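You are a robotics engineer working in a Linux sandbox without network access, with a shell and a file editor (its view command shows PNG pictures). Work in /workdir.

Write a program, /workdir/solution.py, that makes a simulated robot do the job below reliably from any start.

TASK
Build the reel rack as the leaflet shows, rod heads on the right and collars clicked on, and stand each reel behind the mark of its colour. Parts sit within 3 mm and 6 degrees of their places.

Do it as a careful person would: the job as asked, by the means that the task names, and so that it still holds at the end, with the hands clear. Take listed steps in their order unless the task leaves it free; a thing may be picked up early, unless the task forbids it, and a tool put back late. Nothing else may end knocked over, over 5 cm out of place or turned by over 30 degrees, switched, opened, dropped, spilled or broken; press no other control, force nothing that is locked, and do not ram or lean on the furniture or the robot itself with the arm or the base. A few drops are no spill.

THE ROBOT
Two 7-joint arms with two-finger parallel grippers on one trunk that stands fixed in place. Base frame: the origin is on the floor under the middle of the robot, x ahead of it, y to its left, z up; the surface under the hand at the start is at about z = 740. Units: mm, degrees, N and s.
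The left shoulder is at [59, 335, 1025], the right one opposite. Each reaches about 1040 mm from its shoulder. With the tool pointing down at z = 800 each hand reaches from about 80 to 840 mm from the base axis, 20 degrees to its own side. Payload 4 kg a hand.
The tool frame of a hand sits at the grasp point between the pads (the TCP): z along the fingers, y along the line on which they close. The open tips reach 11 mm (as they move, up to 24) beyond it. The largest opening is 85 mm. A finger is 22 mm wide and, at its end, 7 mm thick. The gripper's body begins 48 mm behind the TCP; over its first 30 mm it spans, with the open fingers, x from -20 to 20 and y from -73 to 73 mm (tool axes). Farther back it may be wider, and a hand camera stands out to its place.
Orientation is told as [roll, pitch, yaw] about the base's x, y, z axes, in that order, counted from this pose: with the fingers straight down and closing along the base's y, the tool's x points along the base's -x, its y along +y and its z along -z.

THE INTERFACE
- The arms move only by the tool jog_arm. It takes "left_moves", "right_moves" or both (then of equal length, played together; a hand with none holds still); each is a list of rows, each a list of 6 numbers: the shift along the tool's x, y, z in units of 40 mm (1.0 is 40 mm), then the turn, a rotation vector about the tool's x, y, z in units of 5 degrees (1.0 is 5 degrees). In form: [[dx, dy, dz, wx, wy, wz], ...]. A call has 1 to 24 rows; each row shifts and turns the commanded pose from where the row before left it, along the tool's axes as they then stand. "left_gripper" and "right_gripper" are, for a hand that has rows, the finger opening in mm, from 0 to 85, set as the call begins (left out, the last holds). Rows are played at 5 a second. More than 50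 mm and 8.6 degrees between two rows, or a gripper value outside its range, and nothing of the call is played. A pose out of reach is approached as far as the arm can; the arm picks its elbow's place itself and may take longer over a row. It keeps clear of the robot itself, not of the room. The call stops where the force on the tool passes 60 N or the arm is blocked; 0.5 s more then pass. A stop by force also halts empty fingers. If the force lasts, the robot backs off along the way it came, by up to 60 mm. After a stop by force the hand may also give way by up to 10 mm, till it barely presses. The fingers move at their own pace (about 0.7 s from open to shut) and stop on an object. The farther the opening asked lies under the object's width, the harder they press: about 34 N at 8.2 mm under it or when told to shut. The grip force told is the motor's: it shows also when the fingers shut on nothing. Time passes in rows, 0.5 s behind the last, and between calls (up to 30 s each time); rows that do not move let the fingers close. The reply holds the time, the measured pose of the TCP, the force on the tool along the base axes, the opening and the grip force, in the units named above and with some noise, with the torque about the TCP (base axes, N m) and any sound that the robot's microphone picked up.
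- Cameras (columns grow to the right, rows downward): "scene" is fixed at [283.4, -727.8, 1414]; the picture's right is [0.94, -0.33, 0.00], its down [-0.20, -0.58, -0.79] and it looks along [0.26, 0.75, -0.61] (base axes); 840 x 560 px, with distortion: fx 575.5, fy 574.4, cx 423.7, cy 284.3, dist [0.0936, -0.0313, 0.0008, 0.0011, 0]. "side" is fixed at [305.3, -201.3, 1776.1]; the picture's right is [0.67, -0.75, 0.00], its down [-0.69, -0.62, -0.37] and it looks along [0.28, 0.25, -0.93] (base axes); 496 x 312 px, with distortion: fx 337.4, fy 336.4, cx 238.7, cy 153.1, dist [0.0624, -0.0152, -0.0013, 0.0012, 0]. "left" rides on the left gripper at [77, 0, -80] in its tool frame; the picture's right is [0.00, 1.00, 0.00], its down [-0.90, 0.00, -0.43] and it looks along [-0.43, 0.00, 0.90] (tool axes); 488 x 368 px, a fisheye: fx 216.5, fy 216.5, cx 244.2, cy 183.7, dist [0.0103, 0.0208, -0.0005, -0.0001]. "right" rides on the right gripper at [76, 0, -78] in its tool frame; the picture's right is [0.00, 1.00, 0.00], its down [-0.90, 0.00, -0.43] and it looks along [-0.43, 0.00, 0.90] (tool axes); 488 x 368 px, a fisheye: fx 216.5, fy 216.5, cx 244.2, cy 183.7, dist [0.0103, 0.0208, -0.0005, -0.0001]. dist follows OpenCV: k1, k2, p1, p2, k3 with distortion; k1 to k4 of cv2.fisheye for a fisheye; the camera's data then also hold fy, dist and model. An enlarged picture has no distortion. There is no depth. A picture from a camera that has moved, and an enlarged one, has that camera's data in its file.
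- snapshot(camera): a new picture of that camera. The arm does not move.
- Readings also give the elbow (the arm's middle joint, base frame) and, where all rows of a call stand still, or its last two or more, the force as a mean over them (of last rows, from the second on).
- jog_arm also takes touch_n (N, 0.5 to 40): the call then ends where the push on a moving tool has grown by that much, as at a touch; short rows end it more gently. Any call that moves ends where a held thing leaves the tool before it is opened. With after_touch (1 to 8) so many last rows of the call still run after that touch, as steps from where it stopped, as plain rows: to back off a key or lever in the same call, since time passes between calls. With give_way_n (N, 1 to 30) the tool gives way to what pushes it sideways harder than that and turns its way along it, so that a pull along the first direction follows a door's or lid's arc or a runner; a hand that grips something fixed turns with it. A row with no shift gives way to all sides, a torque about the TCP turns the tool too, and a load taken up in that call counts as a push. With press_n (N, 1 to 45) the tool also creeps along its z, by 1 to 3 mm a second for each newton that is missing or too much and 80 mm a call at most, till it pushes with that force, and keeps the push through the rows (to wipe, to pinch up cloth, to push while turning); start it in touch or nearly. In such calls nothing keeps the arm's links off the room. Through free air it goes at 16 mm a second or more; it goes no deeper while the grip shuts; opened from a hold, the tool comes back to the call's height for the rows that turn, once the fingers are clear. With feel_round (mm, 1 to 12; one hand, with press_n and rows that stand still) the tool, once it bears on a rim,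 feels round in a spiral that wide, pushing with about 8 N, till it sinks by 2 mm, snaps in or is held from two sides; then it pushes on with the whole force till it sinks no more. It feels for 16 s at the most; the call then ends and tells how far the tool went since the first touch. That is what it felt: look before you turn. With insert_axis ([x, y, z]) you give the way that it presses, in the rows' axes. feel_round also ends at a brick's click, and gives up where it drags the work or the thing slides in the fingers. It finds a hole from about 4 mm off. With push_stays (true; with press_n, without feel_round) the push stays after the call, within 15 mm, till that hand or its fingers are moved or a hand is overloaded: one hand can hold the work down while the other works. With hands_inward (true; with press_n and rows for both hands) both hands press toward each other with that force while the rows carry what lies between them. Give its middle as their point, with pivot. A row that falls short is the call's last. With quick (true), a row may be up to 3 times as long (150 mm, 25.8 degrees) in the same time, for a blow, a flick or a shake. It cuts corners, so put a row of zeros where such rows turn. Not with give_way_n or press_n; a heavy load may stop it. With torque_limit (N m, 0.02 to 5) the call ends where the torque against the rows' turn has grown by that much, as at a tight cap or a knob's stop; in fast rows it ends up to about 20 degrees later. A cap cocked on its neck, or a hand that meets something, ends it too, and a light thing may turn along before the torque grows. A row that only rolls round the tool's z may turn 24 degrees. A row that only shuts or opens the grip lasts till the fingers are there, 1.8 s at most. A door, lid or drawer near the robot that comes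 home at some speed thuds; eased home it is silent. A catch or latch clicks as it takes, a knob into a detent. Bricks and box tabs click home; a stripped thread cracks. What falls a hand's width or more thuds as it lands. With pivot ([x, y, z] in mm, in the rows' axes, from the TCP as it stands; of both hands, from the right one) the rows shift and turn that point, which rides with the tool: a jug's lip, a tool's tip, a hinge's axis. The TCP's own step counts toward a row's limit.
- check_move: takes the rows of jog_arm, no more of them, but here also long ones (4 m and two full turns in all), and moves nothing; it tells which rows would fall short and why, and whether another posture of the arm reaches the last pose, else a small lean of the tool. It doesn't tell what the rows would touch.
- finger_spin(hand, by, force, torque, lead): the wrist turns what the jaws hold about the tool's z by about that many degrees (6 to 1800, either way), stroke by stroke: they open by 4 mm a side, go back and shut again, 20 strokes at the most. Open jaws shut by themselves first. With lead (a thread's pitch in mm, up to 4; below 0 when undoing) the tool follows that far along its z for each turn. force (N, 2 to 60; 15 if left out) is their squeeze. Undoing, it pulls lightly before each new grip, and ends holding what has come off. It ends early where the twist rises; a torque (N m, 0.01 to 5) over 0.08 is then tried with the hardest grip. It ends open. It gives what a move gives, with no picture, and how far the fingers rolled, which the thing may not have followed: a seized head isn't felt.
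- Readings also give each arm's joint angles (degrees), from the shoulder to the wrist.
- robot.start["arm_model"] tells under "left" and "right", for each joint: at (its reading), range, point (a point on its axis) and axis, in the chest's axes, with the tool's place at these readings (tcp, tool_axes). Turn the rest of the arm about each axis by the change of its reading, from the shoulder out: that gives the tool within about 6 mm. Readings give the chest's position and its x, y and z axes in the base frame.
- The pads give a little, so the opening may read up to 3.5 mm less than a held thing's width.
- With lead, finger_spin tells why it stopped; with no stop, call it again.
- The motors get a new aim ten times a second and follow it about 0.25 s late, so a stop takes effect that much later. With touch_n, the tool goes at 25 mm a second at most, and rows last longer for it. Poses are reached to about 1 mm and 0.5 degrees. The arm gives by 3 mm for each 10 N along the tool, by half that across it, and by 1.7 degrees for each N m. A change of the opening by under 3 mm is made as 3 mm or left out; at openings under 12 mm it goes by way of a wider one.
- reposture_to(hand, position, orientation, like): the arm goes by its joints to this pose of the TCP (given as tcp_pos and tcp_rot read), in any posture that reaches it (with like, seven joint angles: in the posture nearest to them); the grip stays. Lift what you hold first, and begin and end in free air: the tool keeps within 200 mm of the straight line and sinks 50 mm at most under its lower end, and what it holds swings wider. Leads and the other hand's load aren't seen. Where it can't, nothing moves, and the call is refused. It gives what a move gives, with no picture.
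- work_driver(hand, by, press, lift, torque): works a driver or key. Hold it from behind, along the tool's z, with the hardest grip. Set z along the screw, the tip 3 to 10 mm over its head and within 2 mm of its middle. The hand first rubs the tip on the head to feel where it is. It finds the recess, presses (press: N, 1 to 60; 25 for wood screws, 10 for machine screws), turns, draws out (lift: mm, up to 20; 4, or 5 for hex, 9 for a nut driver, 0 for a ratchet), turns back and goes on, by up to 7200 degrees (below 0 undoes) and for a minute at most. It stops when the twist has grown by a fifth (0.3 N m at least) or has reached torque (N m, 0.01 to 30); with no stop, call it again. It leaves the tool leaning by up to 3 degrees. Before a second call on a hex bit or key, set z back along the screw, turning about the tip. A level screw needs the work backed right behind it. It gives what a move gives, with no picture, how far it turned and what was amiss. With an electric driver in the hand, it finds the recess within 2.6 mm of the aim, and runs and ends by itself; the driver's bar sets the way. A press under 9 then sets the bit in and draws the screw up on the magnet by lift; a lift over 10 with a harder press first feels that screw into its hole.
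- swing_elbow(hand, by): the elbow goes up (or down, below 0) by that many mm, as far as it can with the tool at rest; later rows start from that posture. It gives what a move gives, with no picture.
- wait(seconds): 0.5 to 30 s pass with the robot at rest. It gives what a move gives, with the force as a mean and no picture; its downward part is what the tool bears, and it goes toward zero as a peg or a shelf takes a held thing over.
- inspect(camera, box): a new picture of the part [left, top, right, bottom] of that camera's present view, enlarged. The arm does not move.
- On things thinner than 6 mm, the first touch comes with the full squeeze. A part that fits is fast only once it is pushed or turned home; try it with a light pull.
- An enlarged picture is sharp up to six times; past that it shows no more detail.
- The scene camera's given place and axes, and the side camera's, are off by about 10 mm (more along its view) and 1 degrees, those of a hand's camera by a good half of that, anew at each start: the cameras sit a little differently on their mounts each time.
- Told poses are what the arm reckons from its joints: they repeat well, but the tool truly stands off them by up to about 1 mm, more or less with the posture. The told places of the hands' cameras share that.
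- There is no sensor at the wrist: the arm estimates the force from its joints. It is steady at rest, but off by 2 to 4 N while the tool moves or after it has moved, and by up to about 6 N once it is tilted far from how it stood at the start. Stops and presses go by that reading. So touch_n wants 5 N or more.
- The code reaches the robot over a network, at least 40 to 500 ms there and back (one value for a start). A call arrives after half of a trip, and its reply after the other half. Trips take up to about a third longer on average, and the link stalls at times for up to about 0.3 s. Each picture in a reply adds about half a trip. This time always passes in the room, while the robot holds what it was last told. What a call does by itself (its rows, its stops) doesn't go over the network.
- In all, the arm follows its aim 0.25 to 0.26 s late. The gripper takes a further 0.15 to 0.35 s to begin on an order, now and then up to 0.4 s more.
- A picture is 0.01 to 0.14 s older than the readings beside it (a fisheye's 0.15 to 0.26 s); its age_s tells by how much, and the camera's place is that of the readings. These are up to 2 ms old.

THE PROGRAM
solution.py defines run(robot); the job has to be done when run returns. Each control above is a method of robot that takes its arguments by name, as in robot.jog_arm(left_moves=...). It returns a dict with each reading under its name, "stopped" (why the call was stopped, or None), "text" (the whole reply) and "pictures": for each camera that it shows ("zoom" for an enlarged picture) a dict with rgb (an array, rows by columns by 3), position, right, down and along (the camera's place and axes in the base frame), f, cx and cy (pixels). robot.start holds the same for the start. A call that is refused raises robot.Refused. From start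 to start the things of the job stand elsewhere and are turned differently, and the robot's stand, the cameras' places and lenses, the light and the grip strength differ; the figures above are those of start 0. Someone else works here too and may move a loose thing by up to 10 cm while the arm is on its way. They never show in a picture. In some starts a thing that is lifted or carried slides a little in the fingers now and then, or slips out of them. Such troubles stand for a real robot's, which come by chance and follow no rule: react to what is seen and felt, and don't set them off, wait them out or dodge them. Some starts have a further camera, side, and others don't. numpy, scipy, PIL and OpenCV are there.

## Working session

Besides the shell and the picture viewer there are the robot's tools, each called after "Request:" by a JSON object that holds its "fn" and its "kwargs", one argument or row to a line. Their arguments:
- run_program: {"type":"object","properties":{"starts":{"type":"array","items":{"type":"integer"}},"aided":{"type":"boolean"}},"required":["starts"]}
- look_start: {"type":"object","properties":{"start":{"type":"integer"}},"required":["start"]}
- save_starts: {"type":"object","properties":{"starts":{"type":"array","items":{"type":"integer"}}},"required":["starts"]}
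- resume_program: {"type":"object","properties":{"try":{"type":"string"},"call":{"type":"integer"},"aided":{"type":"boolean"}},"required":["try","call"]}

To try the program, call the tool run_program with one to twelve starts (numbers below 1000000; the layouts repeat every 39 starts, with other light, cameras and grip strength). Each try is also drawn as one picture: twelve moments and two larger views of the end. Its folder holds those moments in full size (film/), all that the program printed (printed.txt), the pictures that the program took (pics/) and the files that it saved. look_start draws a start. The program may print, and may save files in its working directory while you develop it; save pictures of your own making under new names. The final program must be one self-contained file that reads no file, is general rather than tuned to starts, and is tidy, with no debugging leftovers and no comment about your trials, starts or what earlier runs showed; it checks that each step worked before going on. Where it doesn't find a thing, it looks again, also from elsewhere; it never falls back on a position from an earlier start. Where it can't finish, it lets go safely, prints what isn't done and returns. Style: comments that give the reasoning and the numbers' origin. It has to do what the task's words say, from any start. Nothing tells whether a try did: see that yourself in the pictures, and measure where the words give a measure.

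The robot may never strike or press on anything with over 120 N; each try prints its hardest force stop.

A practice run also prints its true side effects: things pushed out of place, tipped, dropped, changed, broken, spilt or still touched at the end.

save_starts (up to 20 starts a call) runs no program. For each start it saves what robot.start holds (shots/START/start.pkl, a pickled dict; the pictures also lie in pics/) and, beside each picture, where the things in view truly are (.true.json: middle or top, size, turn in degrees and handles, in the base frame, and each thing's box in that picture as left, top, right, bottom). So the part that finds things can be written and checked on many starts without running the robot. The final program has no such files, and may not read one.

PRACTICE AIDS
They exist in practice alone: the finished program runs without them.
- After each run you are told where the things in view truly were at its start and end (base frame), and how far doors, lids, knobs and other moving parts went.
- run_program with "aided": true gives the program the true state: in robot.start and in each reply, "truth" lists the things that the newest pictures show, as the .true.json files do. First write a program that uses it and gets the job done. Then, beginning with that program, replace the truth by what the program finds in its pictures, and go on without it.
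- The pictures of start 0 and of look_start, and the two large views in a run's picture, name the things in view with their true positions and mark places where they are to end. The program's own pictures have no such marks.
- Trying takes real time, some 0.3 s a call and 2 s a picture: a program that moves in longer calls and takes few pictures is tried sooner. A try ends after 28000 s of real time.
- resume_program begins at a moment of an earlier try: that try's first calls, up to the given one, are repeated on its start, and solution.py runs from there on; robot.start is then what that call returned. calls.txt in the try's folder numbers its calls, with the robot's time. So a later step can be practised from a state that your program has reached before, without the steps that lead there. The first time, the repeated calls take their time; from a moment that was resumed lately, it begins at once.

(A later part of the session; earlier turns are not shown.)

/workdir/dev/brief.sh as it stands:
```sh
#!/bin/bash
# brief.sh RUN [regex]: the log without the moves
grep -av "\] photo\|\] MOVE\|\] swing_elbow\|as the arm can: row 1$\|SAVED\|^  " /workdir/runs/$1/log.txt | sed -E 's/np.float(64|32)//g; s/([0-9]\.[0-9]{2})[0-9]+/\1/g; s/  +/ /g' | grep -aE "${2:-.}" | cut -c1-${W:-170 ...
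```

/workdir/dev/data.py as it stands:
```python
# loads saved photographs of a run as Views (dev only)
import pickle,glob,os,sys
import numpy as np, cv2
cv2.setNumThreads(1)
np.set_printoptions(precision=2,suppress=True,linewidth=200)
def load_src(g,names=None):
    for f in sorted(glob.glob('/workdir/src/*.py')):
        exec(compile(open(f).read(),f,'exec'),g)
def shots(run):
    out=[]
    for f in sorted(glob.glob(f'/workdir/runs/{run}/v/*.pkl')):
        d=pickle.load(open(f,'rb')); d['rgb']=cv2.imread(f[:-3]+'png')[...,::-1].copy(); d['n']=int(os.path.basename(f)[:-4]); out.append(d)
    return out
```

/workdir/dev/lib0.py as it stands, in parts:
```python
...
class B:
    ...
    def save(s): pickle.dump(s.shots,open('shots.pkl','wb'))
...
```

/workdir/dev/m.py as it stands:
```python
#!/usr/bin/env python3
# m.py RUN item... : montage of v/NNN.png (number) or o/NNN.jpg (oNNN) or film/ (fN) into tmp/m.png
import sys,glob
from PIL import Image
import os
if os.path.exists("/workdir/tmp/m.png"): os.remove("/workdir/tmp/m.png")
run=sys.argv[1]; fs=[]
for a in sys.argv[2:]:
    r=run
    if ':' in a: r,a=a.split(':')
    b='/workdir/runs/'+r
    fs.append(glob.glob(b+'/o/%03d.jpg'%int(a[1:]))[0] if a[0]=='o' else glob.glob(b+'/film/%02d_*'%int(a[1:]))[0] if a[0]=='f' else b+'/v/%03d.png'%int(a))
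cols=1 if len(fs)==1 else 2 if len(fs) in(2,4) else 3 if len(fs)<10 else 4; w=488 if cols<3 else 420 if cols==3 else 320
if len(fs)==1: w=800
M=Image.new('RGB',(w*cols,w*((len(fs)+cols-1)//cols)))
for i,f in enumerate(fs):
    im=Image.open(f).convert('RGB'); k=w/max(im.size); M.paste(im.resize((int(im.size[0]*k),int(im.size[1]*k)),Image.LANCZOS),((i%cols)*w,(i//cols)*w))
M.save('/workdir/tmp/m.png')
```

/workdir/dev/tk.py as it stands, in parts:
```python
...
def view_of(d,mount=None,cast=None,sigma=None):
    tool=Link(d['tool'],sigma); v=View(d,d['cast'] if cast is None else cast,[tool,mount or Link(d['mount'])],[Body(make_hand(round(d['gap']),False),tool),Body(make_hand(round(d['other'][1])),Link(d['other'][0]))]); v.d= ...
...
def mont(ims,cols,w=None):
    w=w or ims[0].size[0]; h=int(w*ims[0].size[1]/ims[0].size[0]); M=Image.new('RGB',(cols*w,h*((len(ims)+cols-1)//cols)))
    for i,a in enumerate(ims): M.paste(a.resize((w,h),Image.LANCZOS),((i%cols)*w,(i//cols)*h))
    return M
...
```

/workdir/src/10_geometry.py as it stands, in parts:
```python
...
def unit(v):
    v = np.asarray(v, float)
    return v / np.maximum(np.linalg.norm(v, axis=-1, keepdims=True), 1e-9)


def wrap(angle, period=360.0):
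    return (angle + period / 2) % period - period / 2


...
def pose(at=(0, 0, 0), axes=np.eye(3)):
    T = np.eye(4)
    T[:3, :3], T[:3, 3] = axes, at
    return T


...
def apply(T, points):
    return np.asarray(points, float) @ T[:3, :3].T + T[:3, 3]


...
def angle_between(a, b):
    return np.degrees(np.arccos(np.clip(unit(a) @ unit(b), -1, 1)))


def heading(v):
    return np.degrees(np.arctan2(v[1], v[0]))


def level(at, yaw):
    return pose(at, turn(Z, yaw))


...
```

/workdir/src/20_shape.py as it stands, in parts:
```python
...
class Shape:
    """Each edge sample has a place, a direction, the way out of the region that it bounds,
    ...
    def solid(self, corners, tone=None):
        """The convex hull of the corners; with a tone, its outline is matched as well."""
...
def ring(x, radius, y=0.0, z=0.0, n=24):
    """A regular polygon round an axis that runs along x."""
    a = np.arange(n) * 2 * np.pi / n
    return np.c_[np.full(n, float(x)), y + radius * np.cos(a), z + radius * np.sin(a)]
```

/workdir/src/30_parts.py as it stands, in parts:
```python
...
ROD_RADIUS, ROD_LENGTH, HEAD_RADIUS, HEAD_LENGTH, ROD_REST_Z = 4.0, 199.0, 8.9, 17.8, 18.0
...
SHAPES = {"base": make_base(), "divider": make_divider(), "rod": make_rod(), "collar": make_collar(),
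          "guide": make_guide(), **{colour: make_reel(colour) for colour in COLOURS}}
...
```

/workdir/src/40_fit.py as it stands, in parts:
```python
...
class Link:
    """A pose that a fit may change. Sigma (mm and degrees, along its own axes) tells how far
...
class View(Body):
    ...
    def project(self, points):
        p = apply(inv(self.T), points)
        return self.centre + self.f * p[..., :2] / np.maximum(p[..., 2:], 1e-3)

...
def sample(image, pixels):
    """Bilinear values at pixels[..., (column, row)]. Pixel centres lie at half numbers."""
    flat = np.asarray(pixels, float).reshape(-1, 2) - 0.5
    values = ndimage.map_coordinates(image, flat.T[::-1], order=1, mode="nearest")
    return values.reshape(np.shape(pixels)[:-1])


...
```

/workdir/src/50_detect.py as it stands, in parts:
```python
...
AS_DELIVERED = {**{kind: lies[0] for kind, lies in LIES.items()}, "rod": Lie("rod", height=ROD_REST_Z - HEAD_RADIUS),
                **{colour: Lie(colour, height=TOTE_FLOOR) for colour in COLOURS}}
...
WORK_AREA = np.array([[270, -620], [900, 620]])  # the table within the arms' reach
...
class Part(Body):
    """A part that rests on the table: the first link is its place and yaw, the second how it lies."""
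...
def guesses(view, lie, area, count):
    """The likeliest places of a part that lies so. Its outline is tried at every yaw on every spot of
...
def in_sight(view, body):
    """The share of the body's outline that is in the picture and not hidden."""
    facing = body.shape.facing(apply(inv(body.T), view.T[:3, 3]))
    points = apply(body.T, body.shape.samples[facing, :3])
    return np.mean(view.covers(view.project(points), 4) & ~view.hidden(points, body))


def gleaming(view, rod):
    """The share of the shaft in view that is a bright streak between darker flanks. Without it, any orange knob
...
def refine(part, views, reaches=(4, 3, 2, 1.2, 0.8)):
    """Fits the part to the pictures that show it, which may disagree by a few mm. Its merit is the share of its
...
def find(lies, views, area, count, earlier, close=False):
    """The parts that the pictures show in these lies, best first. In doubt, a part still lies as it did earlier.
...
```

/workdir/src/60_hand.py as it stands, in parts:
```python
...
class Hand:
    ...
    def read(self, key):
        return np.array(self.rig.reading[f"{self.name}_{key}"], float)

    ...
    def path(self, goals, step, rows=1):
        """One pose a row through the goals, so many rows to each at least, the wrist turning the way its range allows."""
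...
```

```bash
cd /workdir && W=420 dev/brief.sh 017_start18 "survey|SETBACK|study|rod" | cut -c1-420 | head -30; grep -a "photo" runs/017_start18/log.txt | grep -a wide | head -24 | awk '{print $1,$4}' | tr '\n' ' '
```

```text
[20 38s] survey [('green', 0, 754.0, 142.0, 793.0, 0.87), ('red', 0, 745.0, 192.0, 793.0, 0.96), ('blue', 0, 727.0, 292.0, 793.0, 0.85), ('yellow', 0, 736.0, 242.0, 793.0, 0.94), ('rod', 0, 752.0, -284.0, 758.0, 0.66), ('divider', 0, 568.0, 214.0, 771.0, 1.0), ('divider', 0, 477.0, 42.0, 771.0, 1.0), ('divider', 0, 543.0, 111.0, 771.0, 0.99), ('divider', 0, 446.0, 165.0, 771.0, 0.99), ('divider', 0, 561.0, 323.0, 771
[26 65s] SETBACK placing the base the base has moved
[35 82s] survey [('green', 0, 754.0, 142.0, 793.0, 0.88), ('red', 0, 745.0, 192.0, 793.0, 0.96), ('blue', 0, 728.0, 292.0, 793.0, 0.86), ('yellow', 0, 737.0, 242.0, 793.0, 0.94), ('rod', 0, 751.0, -283.0, 758.0, 0.65), ('divider', 0, 568.0, 213.0, 771.0, 1.0), ('divider', 0, 477.0, 42.0, 771.0, 1.0), ('divider', 0, 543.0, 111.0, 771.0, 0.99), ('divider', 0, 446.0, 165.0, 771.0, 0.99), ('divider', 0, 561.0, 323.0, 771
[181 353s] ===== back rod cpu 44 rss 332
[184 361s] find_again rod merit 0.48 [ 752.21 -282.54 758. ] yaw 99.9 true ([753.0, -283.0, 758.0], 7.0, 90)
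[188 368s] carry rod via [ 612.77 -412.06] length 316 fall [67. 67. 56. 32. 32. 32. 32.]
[198 398s] measure back rod [1. 0.98] [1.25] slide [-0. -1.54 -0.35 0. 0.08 -0.16] rack [-0.41 0.07 -0.07 -0.01 -0. 0.03]
[214 433s] sits back rod [0.96] [-0.32 -0.48 -0.06 0. -0.01 -1.36] true ([455.0, -123.0, 773.0], 0.0, 90)
[214 433s] ===== front rod cpu 46 rss 332
[214 433s] SETBACK front rod no rod is in sight
[224 453s] survey [('green', 0, 754.0, 142.0, 793.0, 0.88), ('red', 0, 745.0, 192.0, 793.0, 0.96), ('blue', 0, 728.0, 292.0, 793.0, 0.87), ('yellow', 0, 737.0, 242.0, 793.0, 0.94), ('guide', 0, 656.0, -1.0, 750.0, 0.95), ('collar', 0, 629.0, 442.0, 749.0, 0.99), ('collar', 0, 698.0, -122.0, 749.0, 0.96), ('collar', 0, 628.0, 554.0, 749.0, 0.98), ('collar', 0, 725.0, -393.0, 749.0, 0.92), ('collar', 0, 626.0, 387.0, 7
[230 487s] sits back rod [0.7 0.89] [-0.2 -0.24 -0.77 -0.03 -0.29 0.04] true ([455.0, -123.0, 773.0], 0.0, 90)
[230 487s] ===== front rod cpu 65 rss 332
[230 487s] SETBACK front rod no rod is in sight
[245 511s] survey [('green', 0, 754.0, 141.0, 793.0, 0.88), ('red', 0, 745.0, 192.0, 793.0, 0.89), ('blue', 0, 728.0, 292.0, 793.0, 0.87), ('yellow', 0, 736.0, 242.0, 793.0, 0.96), ('guide', 0, 656.0, -1.0, 750.0, 0.94), ('collar', 0, 697.0, -122.0, 748.0, 0.95), ('collar', 0, 628.0, 554.0, 749.0, 0.93), ('collar', 0, 627.0, 387.0, 749.0, 0.93), ('collar', 0, 629.0, 444.0, 749.0, 0.93), ('collar', 0, 624.0, 499.0, 74
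[251 555s] sits back rod [0.67 0.86] [-0.26 -0.22 -0.78 -0.04 -0.69 0.16] true ([455.0, -123.0, 773.0], 0.0, 90)
[251 555s] ===== front rod cpu 109 rss 332
[251 555s] SETBACK front rod no rod is in sight
[266 579s] survey [('green', 0, 754.0, 141.0, 793.0, 0.89), ('red', 0, 745.0, 192.0, 793.0, 0.89), ('blue', 0, 728.0, 292.0, 793.0, 0.88), ('yellow', 0, 736.0, 242.0, 793.0, 0.95), ('guide', 0, 656.0, -1.0, 751.0, 0.95), ('collar', 0, 697.0, -122.0, 748.0, 0.97), ('collar', 0, 624.0, 499.0, 749.0, 0.94), ('collar', 0, 629.0, 444.0, 749.0, 0.91), ('collar', 0, 626.0, 388.0, 749.0, 0.97), ('collar', 0, 628.0, 554.0, 74
[271 622s] sits back rod [0.74 0.83] [-0.22 -0.12 -0.65 -0.08 -0.47 0.02] true ([455.0, -123.0, 773.0], 0.0, 90)
[271 622s] ===== front rod cpu 158 rss 332
[271 622s] SETBACK front rod no rod is in sight
[286 645s] survey [('green', 0, 754.0, 141.0, 793.0, 0.9), ('red', 0, 745.0, 192.0, 793.0, 0.89), ('blue', 0, 728.0, 292.0, 793.0, 0.88), ('yellow', 0, 736.0, 242.0, 793.0, 0.95), ('guide', 0, 656.0, -1.0, 751.0, 0.94), ('collar', 0, 698.0, -122.0, 748.0, 0.95), ('collar', 0, 624.0, 500.0, 749.0, 0.94), ('collar', 0, 629.0, 444.0, 749.0, 0.93), ('collar', 0, 628.0, 555.0, 749.0, 0.91), ('collar', 0, 627.0, 388.0, 749
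[292 689s] sits back rod [0.67 0.86] [-0.25 -0.11 -0.63 -0.05 -0.52 0.13] true ([455.0, -123.0, 773.0], 0.0, 90)
[292 689s] ===== front rod cpu 204 rss 332
[292 689s] SETBACK front rod no rod is in sight
[308 715s] survey [('green', 0, 754.0, 141.0, 793.0, 0.9), ('red', 0, 745.0, 192.0, 793.0, 0.89), ('blue', 0, 728.0, 292.0, 793.0, 0.87), ('yellow', 0, 736.0, 242.0, 794.0, 0.95), ('guide', 0, 656.0, -1.0, 751.0, 0.94), ('collar', 0, 697.0, -122.0, 748.0, 0.98), ('collar', 0, 629.0, 444.0, 749.0, 0.93), ('collar', 0, 627.0, 555.0, 749.0, 0.93), ('collar', 0, 624.0, 500.0, 749.0, 0.89), ('collar', 0, 627.0, 389.0, 749
[313 758s] sits back rod [0.71 0.86] [-0.38 -0.06 -0.8 -0.04 -0.76 -0.33] true ([455.0, -123.0, 773.0], 0.0, 90)
[313 758s] ===== front rod cpu 250 rss 332
[313 758s] SETBACK front rod no rod is in sight
[2 left [3 right [5 left [6 right [31 left [32 right [34 left [35 right [220 left [221 right [223 left [224 right [235 left [236 right [238 left [239 right [241 left [242 right [244 left [245 right [256 left [257 right [259 left [260 right 
```

```bash
cd /workdir && W=240 dev/brief.sh 017_start15 | sed -n '/===== divider 5/,/===== back rod/p' | cut -c1-240; W=200 dev/brief.sh 017_start14 | sed -n '/===== front collar/,/===== tape/p'
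```

```text
[144 251s] ===== divider 5 cpu 26 rss 339
[147 257s] find_again divider merit 1.00 [554.81 469.84 771. ] yaw 99.3 true ([555.0, 470.0, 771.0], -81.0, 0)
[147 257s] grasp left [0. 0. 0.] width 12
[150 260s] second look divider 1.00
[153 265s] carry divider via [525.25 147.77] length 647 fall [32. 32. 32. 32. 32. 32. 32. 32. 32. 32. 32. 32. 32. 51.]
[154 270s] SETBACK divider 5 stopped in row 23 (left hand): the held thing left the tool; the commanded pose is now the measured one
[163 285s] survey [('green', 0, 726.0, 283.0, 793.0, 0.99), ('red', 0, 742.0, 332.0, 793.0, 0.88), ('blue', 0, 774.0, 428.0, 793.0, 0.81), ('yellow', 0, 758.0, 380.0, 793.0, 0.85), ('rod', 0, 777.0, -142.0, 758.0, 0.79), ('rod', 0, 730.0, -
[168 312s] align [0.96 0.96] [ 0.01 0.02 -0.22 -0.05 0.08 0.12]
[168 312s] sits divider 1 [0.98 0.89] [0.17 0.51 0.26 0.02 0.2 0.1 ] true ([372.0, -28.0, 781.0], -90.0, 0)
[168 312s] sits divider 2 [0.95 0.85] [ 0.01 0.56 0.32 0.04 0.05 -0.15] true ([372.0, -64.0, 781.0], -90.0, 0)
[168 312s] sits divider 3 [0.94 0.83] [-0.43 0.03 0.33 0.16 0.3 -0.21] true ([372.0, -101.0, 781.0], -90.0, 0)
[168 312s] sits divider 4 [0.94 0.85] [ 0.36 -0.02 0.35 -0.09 0.11 0.08] true ([371.0, -138.0, 781.0], -90.0, 0)
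[175 330s] study divider [528.96 192.73 770.98] [(0, array([529., 193., 771.]), 1.0), (1, array([516., 237., 854.]), 0.36), (1, array([499., 173., 792.]), 0.21)] true ([529.0, 193.0, 771.0], -85.0, 0)
[175 330s] ===== divider 5 cpu 55 rss 339
[177 345s] find_again divider merit 1.00 [528.33 192.8 771. ] yaw 95.3 true ([529.0, 193.0, 771.0], -85.0, 0)
[177 345s] grasp left [0. 0. 0.] width 12
[180 348s] second look divider 1.00
[182 352s] carry divider via [512.59 9.07] length 368 fall [61. 32. 32. 32. 32. 32. 32. 51. 51.]
[185 360s] align [0.97] [ 0.31 -1.65 -0.01 0. -0. -0.16]
[190 367s] measure divider 5 [0.97 0.9 ] [0.44 0.94] slide [ 0.23 -0.27 0.86 0.86 -0.11 -0.5 ] rack [-0.78 0.47 0.24 -0.03 0.03 0.02]
[190 367s] SETBACK divider 5 the divider 5 is not held as it was
[193 370s] carry divider via [ 495. -175.02] length 399 fall [77. 77. 77. 51. 32. 32. 32. 32. 32.]
[213 402s] survey [('green', 0, 726.0, 284.0, 793.0, 0.99), ('red', 0, 742.0, 333.0, 793.0, 0.85), ('blue', 0, 773.0, 429.0, 793.0, 0.78), ('yellow', 0, 757.0, 381.0, 793.0, 0.81), ('rod', 0, 778.0, -142.0, 758.0, 0.76), ('rod', 0, 730.0, -
[218 443s] align [0.96 0.96] [-0. 0.16 -0.5 -0.01 0.12 -0.07]
[218 443s] sits divider 1 [0.98 0.89] [ 0.02 0.47 0.3 -0. 0.39 0.08] true ([372.0, -28.0, 781.0], -90.0, 0)
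[218 443s] sits divider 2 [0.97 0.85] [-0.09 0.54 0.36 -0. 0.2 -0.17] true ([372.0, -64.0, 781.0], -90.0, 0)
[218 443s] sits divider 3 [0.97 0.83] [-0.43 0.03 0.38 0.13 0.37 -0.16] true ([372.0, -101.0, 781.0], -90.0, 0)
[218 443s] sits divider 4 [0.94 0.85] [0.37 0.05 0.37 0.02 0.13 0.14] true ([371.0, -138.0, 781.0], -90.0, 0)
[224 460s] study divider [499.65 100.61 770.87] [(0, array([500., 100., 771.]), 1.0)] true ([500.0, 100.0, 771.0], -135.0, 0)
[224 460s] ===== divider 5 cpu 115 rss 339
[226 473s] find_again divider merit 1.00 [499.72 100.68 771. ] yaw 45.3 true ([500.0, 100.0, 771.0], -135.0, 0)
[226 473s] grasp left [0. 0. 0.] width 12
[229 476s] second look divider 1.00
[231 480s] carry divider via [498.13 -37.12] length 276 fall [32. 32. 32. 32. 32. 35. 51.]
[233 486s] align [0.98] [ 0.24 -1.56 -0.02 -0. -0. 0.02]
[239 495s] measure divider 5 [0.97 0.88] [0.6 0.92] slide [-0.66 0.21 -0.24 0.61 0.13 -0.08] rack [-0.54 -0.23 0.07 -0.05 0.08 0.02]
[244 502s] short 0.3 side [-0. 0.12 -0.28 0.03 0.28 0.04]
[245 505s] pushed 0.3
[251 511s] align [1. 0.88] [-0.07 0.3 0.16 -0.06 0.06 -0.01]
[251 511s] sits divider 5 [0.74 0.61] [-0.52 0.39 -0.23 0.68 2.19 -0.06] true ([371.0, -175.0, 781.0], -90.0, 0)
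[251 511s] ===== back rod cpu 116 rss 339
[272 561s] ===== front collar cpu 34 rss 329
[274 568s] seam [0.01 0.17]
[274 568s] find_again collar merit 1.00 [805.04 -44.46 748.66] yaw -98.9 true ([805.0, -44.0, 749.0], 63.0, 90)
[274 568s] grasp right [-11.82 12.09 -0. ] width 20.0
[277 572s] second look collar 1.00
[280 579s] carry collar via [585. -93.31] length 429 fall [18. 18. 18. 18. 18. 18. 18. 18. 18. 18.]
[289 601s] seam [0.14 0. ]
[289 601s] find_again collar merit 1.00 [500.24 102.7 748.66] yaw -137.7 true ([500.0, 102.0, 749.0], 25.0, 90)
[289 601s] grasp left [0. 0. 0.] width 20.0
[292 606s] second look collar 1.00
[294 610s] carry collar via [446.01 69.71] length 139 fall [18. 18. 18. 24.]
[295 613s] SETBACK front collar stopped in row 10 (left hand): the held thing left the tool; the commanded pose is now the measured one
[305 632s] survey [('green', 0, 722.0, 174.0, 793.0, 0.94), ('red', 0, 726.0, 224.0, 793.0, 0.92), ('blue', 0, 733.0, 326.0, 793.0, 0.81), ('yellow', 0, 729.0, 275.0, 793.0, 0.9), ('guide', 0, 674.0, 
[311 660s] align [0.97 0.96] [-1.34 0.49 0.04 -0.03 -0.02 0.06]
[311 660s] sits back rod [0.89] [-1.03 -0.16 -0.36 0.04 0.21 -0.23] true ([456.0, -102.0, 773.0], 0.0, 90)
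[311 660s] sits front rod [0.55 0.73] [-0.17 -0.16 -0.88 0.07 -0.06 -0.08] true ([387.0, -101.0, 773.0], 0.0, 90)
[316 672s] study collar [437.2 64.01 748.63] [(0, array([438., 65., 749.]), 1.0), (1, array([435., 75., 769.]), 0.49)] true ([437.0, 65.0, 749.0], 159.0, 90)
[316 672s] ===== front collar cpu 51 rss 329
[318 679s] seam [0.14 0. ]
[318 679s] find_again collar merit 1.00 [437.38 64.55 748.66] yaw -110.6 true ([437.0, 65.0, 749.0], 159.0, 90)
[321 686s] seam [0.14 0. ]
[321 686s] find_again collar merit 1.00 [437.77 64.69 748.66] yaw -110.8 true ([437.0, 65.0, 749.0], 159.0, 90)
[321 686s] grasp left [0. 0. 0.] width 20.0
[324 690s] second look collar 1.00
[326 695s] carry collar via [413.33 51.76] length 65 fall [18. 18.]
[331 702s] measure front collar [0.08 0.94] [1.] slide [-0.39 0.24 0.35 0.09 0.36 -0.03] rack [ 0.84 -0.16 -0.06 -0.01 0. -0.11]
[338 715s] short -0.2 side [-0.17 0.13 0.43 0. 0.16 0.03]
[339 717s] squeeze 11 [-1.5 23.7 6.8] [ -1. -22.6 3.7] False
[340 719s] TEXT heard: snap
[340 719s] squeeze 15 [-1.6 26.7 7.9] [ -0.9 -28.4 4.3] True
[341 721s] pushed -1.8
[347 729s] align [0.94] [-0.79 0.61 0.16 -0.04 -0.05 0.07]
[347 729s] ===== tape guide cpu 52 rss 329
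```

```bash
cd /workdir && python3 dev/m.py 017_start18 3 6 221 o184 && ls runs/017_start18/o | head -40 | tr '\n' ' '
```

```text
023.jpg 037.jpg 049.jpg 052.jpg 061.jpg 064.jpg 075.jpg 076.jpg 078.jpg 088.jpg 090.jpg 101.jpg 102.jpg 104.jpg 115.jpg 117.jpg 128.jpg 129.jpg 131.jpg 142.jpg 144.jpg 155.jpg 156.jpg 158.jpg 167.jpg 169.jpg 180.jpg 181.jpg 184.jpg 194.jpg 198.jpg 214.jpg 227.jpg 230.jpg 248.jpg 251.jpg 268.jpg 271.jpg 289.jpg 292.jpg 
```

View /workdir/tmp/m.png

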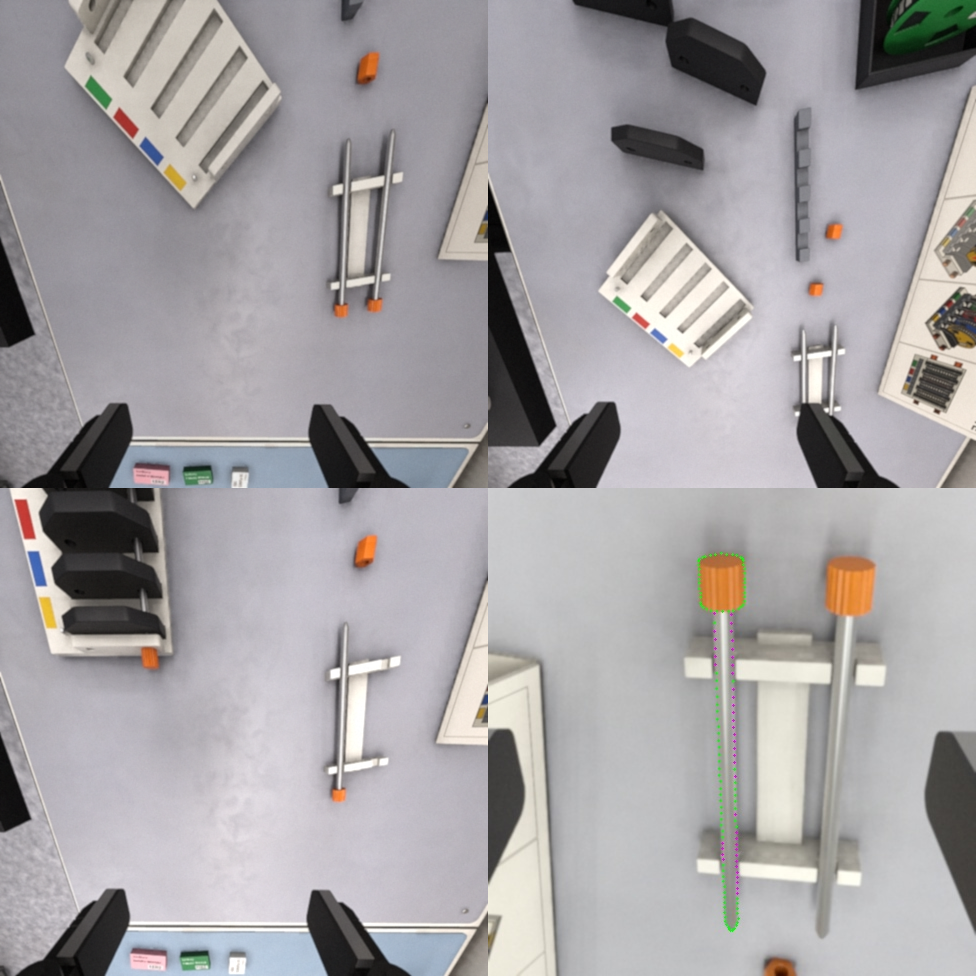

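```bash
cd /workdir/dev && cat > t1.py <<'E'
exec(open('/workdir/dev/tk.py').read())
S={d['n']:d for d in shots('017_start18')}
M={d['hand']:Link(d['mount']) for d in S.values()}
ims=[]
for n in (3,221,236,242,245):
    d=S[n]; v=view_of(d,M[d['hand']])
    G=guesses(v,AS_DELIVERED['rod'],WORK_AREA,7)
    print(n,[(*T[:2,3].round().tolist(),round(heading(T[:3,0]))) for T in G])
    for T in G:
        p=refine(Part(AS_DELIVERED['rod'],T),[v]); print('   ',p.middle,round(heading(p.T[:3,0]),1),'%.2f'%p.merit,'%.2f'%gleaming(v,p),'%.2f'%in_sight(v,p))
    if n in(3,221):
        for im in (v.tone('steel')*2+.3,v.mask('steel')*1.0,v.tone('light')/1.5):
            ims.append(Image.fromarray((255*np.clip(im,0,1)).astype('u1')).crop((290,100,430,330)).resize((420,690),Image.BICUBIC).convert('RGB'))
mont(ims,6,200).save('/workdir/tmp/m.png')
E
python3 t1.py
```

```text
3 [(766.0, -373.0, 99), (720.0, -382.0, 89), (695.0, -135.0, -77), (763.0, -361.0, 99), (772.0, -382.0, 101), (698.0, -147.0, -78), (777.0, -373.0, 105)]
    [ 751.22 -283.61  757.96] 98.5 0.68 1.00 1.00
    [ 721.49 -290.18  758.  ] 89.2 0.03 0.09 1.00
    [ 714.49 -224.91  758.  ] -77.4 0.00 0.00 1.00
    [ 749.   -270.34  758.  ] 98.5 0.53 0.98 1.00
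    [ 753.73 -285.58  758.03] 99.5 0.46 1.00 1.00
    [ 716.24 -233.99  758.02] -77.3 0.00 0.00 1.00
    [ 752.59 -284.6   758.  ] 104.9 0.30 0.64 1.00
221 [(695.0, -135.0, -78), (443.0, -217.0, 177), (720.0, -382.0, 90), (698.0, -147.0, -78), (703.0, -129.0, -81), (431.0, -215.0, 178), (717.0, -370.0, 88)]
    [ 714.1  -224.15  757.96] -77.5 0.01 0.02 1.00
    [ 352.44 -213.52  758.  ] 177.5 0.04 0.12 0.86
    [ 721.05 -289.69  758.  ] 89.2 0.03 0.09 1.00
    [ 716.03 -233.73  758.  ] -77.3 0.01 0.02 1.00
    [ 716.42 -216.64  758.01] -80.5 0.01 0.02 1.00
    [ 342.34 -212.85  758.  ] 177.4 0.04 0.13 0.83
    [ 720.9  -281.26  758.01] 89.1 0.02 0.09 1.00
236 [(695.0, -135.0, -78), (443.0, -217.0, 177), (720.0, -382.0, 89), (698.0, -147.0, -78), (703.0, -129.0, -81), (717.0, -370.0, 88), (431.0, -215.0, 178)]
    [ 713.84 -224.04  757.99] -77.6 0.00 0.00 1.00
    [ 352.36 -213.18  758.  ] 177.4 0.03 0.10 0.87
    [ 720.63 -289.48  758.  ] 89.4 0.04 0.11 1.00
    [ 716.05 -233.18  758.01] -77.3 0.01 0.04 1.00
    [ 716.53 -216.58  758.01] -80.5 0.01 0.02 1.00
    [ 720.52 -282.4   758.01] 89.4 0.02 0.07 1.00
    [ 342.28 -213.55  758.  ] 179.8 0.02 0.10 0.84
242 [(692.0, -132.0, -78), (449.0, -225.0, 171), (723.0, -388.0, 91), (720.0, -376.0, 91), (699.0, -54.0, -89), (734.0, -394.0, 96), (703.0, -132.0, -83)]
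    [ 711.11 -221.11  758.01] -78.2 0.00 0.00 1.00
    [ 357.86 -213.65  758.  ] 171.6 0.09 0.27 1.00
    [ 719.66 -297.99  758.  ] 91.0 0.07 0.20 1.00
    [ 717.9  -288.78  758.01] 91.7 0.08 0.18 1.00
    [ 700.5  -143.92  758.01] -90.4 0.01 0.04 0.90
    [ 723.38 -300.67  757.99] 96.0 0.01 0.07 1.00
    [ 715.65 -220.33  758.  ] -82.7 0.01 0.02 1.00
245 [(698.0, -132.0, -77), (714.0, -51.0, -27), (720.0, -382.0, 90), (454.0, -232.0, -9), (707.0, -126.0, -80), (704.0, -141.0, -78), (723.0, -394.0, 92)]
    [ 718.08 -220.03  757.99] -77.1 0.00 0.00 1.00
    [795.22 -92.34 758.  ] -27.0 0.01 0.04 1.00
    [ 719.58 -289.1   758.  ] 90.3 0.02 0.04 1.00
    [ 546.44 -247.17  757.99] -9.5 0.00 0.00 1.00
    [ 722.57 -219.12  757.99] -80.3 0.00 0.00 1.00
    [ 724.36 -232.16  758.  ] -79.8 0.00 0.00 1.00
    [ 718.01 -300.63  757.99] 91.7 0.04 0.11 1.00
```

View /workdir/tmp/m.png

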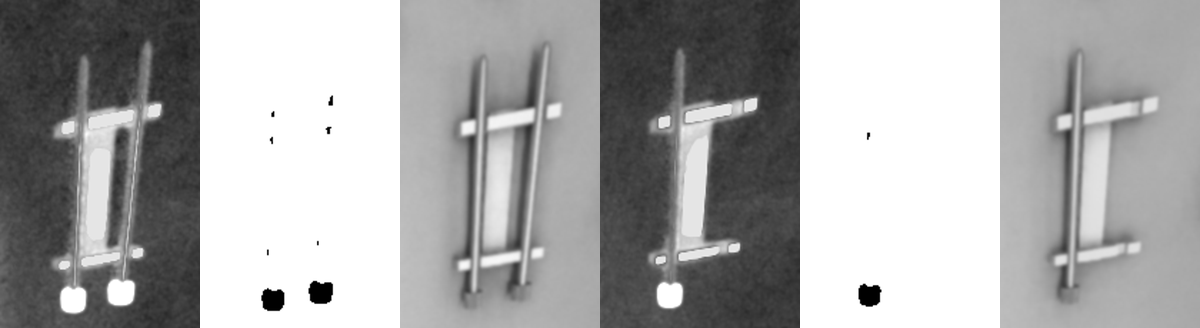

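```bash
cd /workdir/dev && cat > t1.py <<'E'
exec(open('/workdir/dev/tk.py').read())
import matplotlib
E
python3 -c "import matplotlib" 2>&1; cat > t1.py <<'E'
exec(open('/workdir/dev/tk.py').read())
import re
offs=np.arange(-7,7.1,1.0)
print(offs)
for run in sorted(os.listdir('/workdir/runs')):
    if run[:3] not in('013','015','016','017'): continue
    log=open(f'/workdir/runs/{run}/log.txt',errors='ignore').read()
    for m in list(re.finditer(r'\[(\d+) \d+s\] find_again rod merit (\S+) \[(.*?)\] yaw (\S+)',log))[:1]:
        n=int(m[1]); mid=np.array(m[3].split(),float); yaw=float(m[4])
        f=f'/workdir/runs/{run}/v/%03d.pkl'%n; d=pickle.load(open(f,'rb')); d['rgb']=cv2.imread(f[:-3]+'png')[...,::-1].copy(); v=view_of(d)
        T=level(mid,yaw)@pose((-90.6,0,0)); axis=apply(T,np.outer(np.arange(10,185,2),X))+2*Z
        across=unit(np.cross(T[:3,0],v.T[:3,3]-T[:3,3]))
        L=sample(v.tone('light'),v.project(axis+offs[:,None,None]*across))
        print(run,m[2][:4],' '.join('%4d'%x for x in 100*np.median(L,1)),'ang %.0f'%angle_between(v.T[:3,3]-mid,Z))
E
python3 t1.py
```

```text
Traceback (most recent call last):
  File "<string>", line 1, in <module>
    import matplotlib
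ModuleNotFoundError: No module named 'matplotlib'
[-7. -6. -5. -4. -3. -2. -1.  0.  1.  2.  3.  4.  5.  6.  7.]
013_start2 0.83   83   80   76   71   71   80   87   80   76   75   78   63   65   70   71 ang 40
013_start3 0.78   84   85   85   86   82   76   73   85   82   71   71   69   68   75   84 ang 40
013_start4 0.74   77   78   78   73   80   77   78   85   83   74   65   67   70   73   76 ang 43
013_start5 0.76   89   85   78   69   66   74   92   80   74   75   78   73   77   78   77 ang 41
013_start6 0.75   95   92   88   78   70   70   91   91   77   79   87   82   83   87   90 ang 42
015_start10 0.76   82   84   83   83   78   70   81   91   83   77   73   67   57   59   64 ang 42
015_start11 0.78   81   74   69   70   64   67   81   76   75   78   84   77   78   81   80 ang 43
015_start12 0.75   82   79   73   72   69   76   82   80   79   78   79   67   66   71   73 ang 43
015_start7 0.70   89   87   82   74   72   77   89   80   73   75   77   70   75   78   78 ang 42
015_start8 0.77   85   81   75   77   72   75   86   82   80   78   82   72   71   74   77 ang 43
015_start9 0.75   90   88   81   69   61   69   88   77   71   75   79   71   77   79   77 ang 43
016_start0 0.57   78   78   76   74   78   71   78   81   83   75   68   70   77   80   82 ang 42
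016_start12 0.71   83   80   75   73   69   76   82   82   78   77   78   67   67   70   73 ang 43
016_start13 0.80   78   75   70   74   77   77   86   86   86   70   69   73   78   79   81 ang 40
016_start3 0.52   85   82   78   72   69   69   82   78   69   70   76   68   73   78   77 ang 40
016_start7 0.60   88   87   83   75   74   76   88   81   74   73   76   71   77   79   76 ang 42
016_start9 0.63   92   89   81   69   63   70   88   78   71   74   76   70   76   81   82 ang 43
017_start14 0.63   83   75   70   70   66   71   77   81   68   73   84   76   79   80   78 ang 42
017_start15 0.61   87   85   81   73   66   66   82   75   71   74   75   63   63   69   72 ang 42
017_start16 0.59   80   77   72   73   79   72   67   71   85   68   67   74   78   81   83 ang 41
017_start17 0.65   83   83   80   78   77   63   62   74  100   76   69   70   78   83   89 ang 41
017_start18 0.48   80   71   65   76   73   73   75   84   78   73   75   79   83   85   86 ang 42
017_start19 0.65   89   84   79   72   72   76   88   80   76   78   79   71   76   79   77 ang 41
```

```bash
cd /workdir/dev && cat > test_rod5.py <<'E'
exec(open('/workdir/dev/tk.py').read())
import re
def LOG(*a): pass
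def one(f):
    d=pickle.load(open(f,'rb')); d['rgb']=cv2.imread(f[:-3]+'png')[...,::-1].copy(); d['n']=int(os.path.basename(f)[:-4]); return d
runs=[r for r in sorted(os.listdir('/workdir/runs')) if r[:3] in sys.argv[1].split(',')]
if os.environ.get('PATCH'): exec(open(os.environ['PATCH']).read())
for run in runs:
    log=open(f'/workdir/runs/{run}/log.txt',errors='ignore').read()
    ms=list(re.finditer(r'\[(\d+) \d+s\] find_again rod merit (\S+) \[(.*?)\] yaw (\S+)',log))
    if not ms: continue
    C=[one(f'/workdir/runs/{run}/v/%03d.pkl'%int(m[1])) for m in ms[:2]]
    W=[one(f) for f in sorted(glob.glob(f'/workdir/runs/{run}/v/*.pkl'))[:4]]
    V=[view_of(d,Link(C[0]['mount'])) for d in W if d['hand']==C[0]['hand']]
    tr=[np.array(t['centre']) for t in {tuple(t['centre']):t for d in W for t in d['truth'] if 'steel' in t['name']}.values()]
    F=find([AS_DELIVERED['rod']],V,WORK_AREA,7,[])
    err=lambda p:min(np.linalg.norm(p.middle-t) for t in tr)
    s='%-12s wide '%run+' '.join('%.2f/%.0f'%(p.merit,err(p)) for p in F[:4])+' | close'
    for d,m in zip(C,ms):
        v=view_of(d); mid=np.array(m[3].split(),float); yaw=float(m[4])
        P=min(F[:2],key=lambda p:np.linalg.norm(p.middle-mid)); anchor=apply(P.chain[0].T,P.lie.anchor)
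        G=find([P.lie],[v],anchor[:2]+[[-24],[24]],3,[P],True); p=G[0]
        hd=apply(p.T,(-9,0,0))-apply(level(mid,yaw),(-99.6,0,0))
        s+='  %.2f (was %s) dyaw %.1f/%.1f head %s'%(p.merit,m[2][:4],wrap(heading(p.T[:3,0])-yaw),wrap(heading(p.T[:3,0])-heading(P.T[:3,0])),hd[:2].round(1))
    print(s,flush=True)
E
cat > patchA.py <<'E'
R=float(os.environ.get('R',1.2))
def make_rod():
    shape = Shape(2.0)
    shape.solid([ring(-HEAD_LENGTH, HEAD_RADIUS), ring(0, HEAD_RADIUS)], "orange")
    shape.spacing = 4.0
    shape.solid([ring(x, R, z=2, n=12) for x in (4, ROD_LENGTH - 6)], "steel")
    return shape
SHAPES['rod']=make_rod()
_t=tone_of
def tone_of(rgb,name): return _t(rgb,'light' if name=='steel' else name)
E
python3 test_rod5.py 015,016,017 > ../tmp/a.txt & PATCH=patchA.py python3 test_rod5.py 015,016,017 > ../tmp/b.txt; wait; cat ../tmp/a.txt; echo; cat ../tmp/b.txt
```

```text
015_start10  wide 0.68/2 0.47/1 0.06/346 0.02/292 | close  0.71 (was 0.76) dyaw 0.0/-0.4 head [ 0. -0.]  0.00 (was 0.38) dyaw 141.9/0.0 head [  48.8 -988.6]
015_start11  wide 0.69/1 0.65/0 0.07/399 0.04/255 | close  0.61 (was 0.78) dyaw 0.0/-0.3 head [ 0. -0.]  0.60 (was 0.75) dyaw -0.0/0.5 head [-0.1  0. ]
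015_start12  wide 0.84/0 0.82/0 0.03/279 | close  0.66 (was 0.75) dyaw 0.0/-0.0 head [ 0. -0.]  0.69 (was 0.78) dyaw -0.0/0.2 head [-0.1 -0. ]
015_start7   wide 0.72/3 0.58/0 | close  0.56 (was 0.70) dyaw 0.0/0.3 head [0.1 0. ]  0.62 (was 0.78) dyaw -0.0/-0.6 head [-0. -0.]
015_start8   wide 0.76/2 0.70/2 0.07/451 0.01/221 | close  0.62 (was 0.77) dyaw -0.0/-0.9 head [-0.1  0. ]  0.69 (was 0.78) dyaw -0.0/-0.1 head [-0.  0.]
015_start9   wide 0.73/2 0.61/2 0.07/215 0.00/192 | close  0.60 (was 0.75) dyaw -0.0/-0.3 head [-0.1 -0. ]  0.66 (was 0.83) dyaw 0.0/0.3 head [0. 0.]
016_start0   wide 0.79/2 0.77/2 0.04/287 0.02/357 | close  0.57 (was 0.57) dyaw -0.0/0.6 head [-0.1 -0. ]  0.60 (was 0.60) dyaw 0.0/-0.1 head [0. 0.]
016_start12  wide 0.88/1 0.81/0 0.03/318 0.03/278 | close  0.71 (was 0.71) dyaw -0.0/-0.1 head [-0.1  0. ]  0.70 (was 0.69) dyaw 0.0/0.3 head [ 0. -0.]
016_start13  wide 0.78/1 0.75/17 0.09/174 0.03/298 | close  0.80 (was 0.80) dyaw 0.0/0.4 head [0. 0.]  0.67 (was 0.67) dyaw -0.0/-0.6 head [-0. -0.]
016_start3   wide 0.77/2 0.72/2 0.03/370 | close  0.50 (was 0.52) dyaw -0.0/-0.2 head [-0.1 -0. ]  0.70 (was 0.70) dyaw 0.0/-0.0 head [ 0.1 -0. ]
016_start7   wide 0.71/3 0.58/1 | close  0.61 (was 0.60) dyaw -0.0/-0.3 head [-0.1 -0. ]  0.60 (was 0.60) dyaw 0.0/-0.7 head [ 0. -0.]
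016_start9   wide 0.76/2 0.61/3 0.08/217 0.00/192 | close  0.63 (was 0.63) dyaw -0.0/-0.3 head [-0. -0.]  0.68 (was 0.68) dyaw 0.0/0.3 head [0. 0.]
017_start14  wide 0.78/1 0.73/2 0.00/190 | close  0.63 (was 0.63) dyaw 0.0/-0.1 head [ 0. -0.]  0.60 (was 0.60) dyaw 0.0/0.4 head [0.1 0. ]
017_start15  wide 0.78/2 0.57/3 0.02/303 | close  0.61 (was 0.61) dyaw 0.0/1.1 head [0. 0.]  0.59 (was 0.59) dyaw 0.0/-0.5 head [ 0. -0.]
017_start16  wide 0.83/1 0.76/1 0.07/156 0.01/287 | close  0.59 (was 0.59) dyaw -0.0/0.1 head [-0. -0.]  0.56 (was 0.56) dyaw 0.0/-0.6 head [0.1 0. ]
017_start17  wide 0.79/2 0.69/3 0.10/326 | close  0.65 (was 0.65) dyaw -0.0/0.1 head [-0.1 -0. ]  0.58 (was 0.58) dyaw 0.0/0.0 head [0. 0.]
017_start18  wide 0.66/2 0.18/212 0.03/184 0.02/18 | close  0.48 (was 0.48) dyaw 0.0/1.4 head [-0.  0.]
017_start19  wide 0.81/1 0.65/0 0.12/223 0.00/73 | close  0.65 (was 0.65) dyaw 0.0/-0.0 head [0. 0.]  0.67 (was 0.67) dyaw -0.0/-0.1 head [-0. -0.]

015_start10  wide 0.95/1 0.94/1 0.01/331 | close  0.63 (was 0.76) dyaw -0.1/-0.1 head [-0. -0.]  0.00 (was 0.38) dyaw 142.1/0.0 head [  49.1 -988. ]
015_start11  wide 0.90/3 0.90/3 0.10/395 0.07/255 | close  0.47 (was 0.78) dyaw 0.3/-0.1 head [ 0.1 -0. ]  0.46 (was 0.75) dyaw -0.3/-0.0 head [ 0. -0.]
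015_start12  wide 0.94/3 0.86/3 0.01/301 | close  0.49 (was 0.75) dyaw 0.5/0.1 head [-0.  -0.1]  0.58 (was 0.78) dyaw -0.3/-0.1 head [-0.1 -0. ]
015_start7   wide 0.76/3 0.74/2 | close  0.64 (was 0.70) dyaw 0.6/0.4 head [ 0. -0.]  0.49 (was 0.78) dyaw -0.1/-0.0 head [ 0. -0.]
015_start8   wide 0.92/1 0.91/0 0.02/224 | close  0.46 (was 0.77) dyaw 0.3/-0.2 head [-0.1  0. ]  0.53 (was 0.78) dyaw -0.3/-0.3 head [ 0. -0.]
015_start9   wide 0.88/5 0.82/3 0.04/212 | close  0.62 (was 0.75) dyaw 0.3/-0.0 head [-0.1  0. ]  0.52 (was 0.83) dyaw -0.1/-0.1 head [ 0.1 -0. ]
016_start0   wide 0.90/2 0.90/5 0.06/352 0.02/341 | close  0.55 (was 0.57) dyaw -0.5/-0.0 head [-0.1 -0. ]  0.74 (was 0.60) dyaw 0.2/-0.2 head [-0.1 -0. ]
016_start12  wide 0.93/4 0.91/4 0.01/301 | close  0.52 (was 0.71) dyaw 0.4/0.1 head [-0.1  0. ]  0.61 (was 0.69) dyaw -0.3/-0.0 head [ 0. -0.]
016_start13  wide 0.92/2 0.91/2 0.21/219 0.04/310 | close  0.86 (was 0.80) dyaw 0.1/-0.1 head [-0. -0.]  0.70 (was 0.67) dyaw 0.4/0.0 head [-0.1 -0.1]
016_start3   wide 0.91/4 0.91/1 0.01/345 | close  0.41 (was 0.52) dyaw 0.1/-0.4 head [-0.1 -0. ]  0.58 (was 0.70) dyaw -0.3/-0.7 head [ 0.2 -0. ]
016_start7   wide 0.76/2 0.73/2 | close  0.61 (was 0.60) dyaw 0.5/0.3 head [-0.1 -0.1]  0.52 (was 0.60) dyaw 0.3/0.1 head [ 0.1 -0. ]
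016_start9   wide 0.90/5 0.81/4 0.00/189 | close  0.59 (was 0.63) dyaw 0.3/-0.0 head [-0.  0.]  0.54 (was 0.68) dyaw -0.1/-0.1 head [ 0.1 -0. ]
017_start14  wide 0.93/4 0.92/3 0.00/217 | close  0.61 (was 0.63) dyaw 0.4/-0.0 head [-0.1 -0. ]  0.55 (was 0.60) dyaw 0.0/-0.1 head [ 0. -0.]
017_start15  wide 0.94/1 0.89/0 0.00/232 | close  0.45 (was 0.61) dyaw 0.2/-0.1 head [ 0. -0.]  0.41 (was 0.59) dyaw 0.0/-0.2 head [0.1 0. ]
017_start16  wide 0.94/1 0.91/0 0.04/154 0.02/282 | close  0.63 (was 0.59) dyaw -0.7/-0.3 head [-0. -0.]  0.47 (was 0.56) dyaw -0.1/-0.5 head [ 0.1 -0. ]
017_start17  wide 0.92/2 0.92/2 0.06/275 0.04/372 | close  0.64 (was 0.65) dyaw -0.4/-0.1 head [-0.1 -0.1]  0.69 (was 0.58) dyaw 0.2/-0.3 head [0.1 0. ]
017_start18  wide 0.83/1 0.78/2 0.18/152 | close  0.48 (was 0.48) dyaw 0.1/0.2 head [-0.1 -0.1]
017_start19  wide 0.75/1 0.67/2 0.19/134 0.12/224 | close  0.54 (was 0.65) dyaw 0.6/0.4 head [-0.1 -0.1]  0.44 (was 0.67) dyaw -0.1/-0.3 head [ 0. -0.]
```

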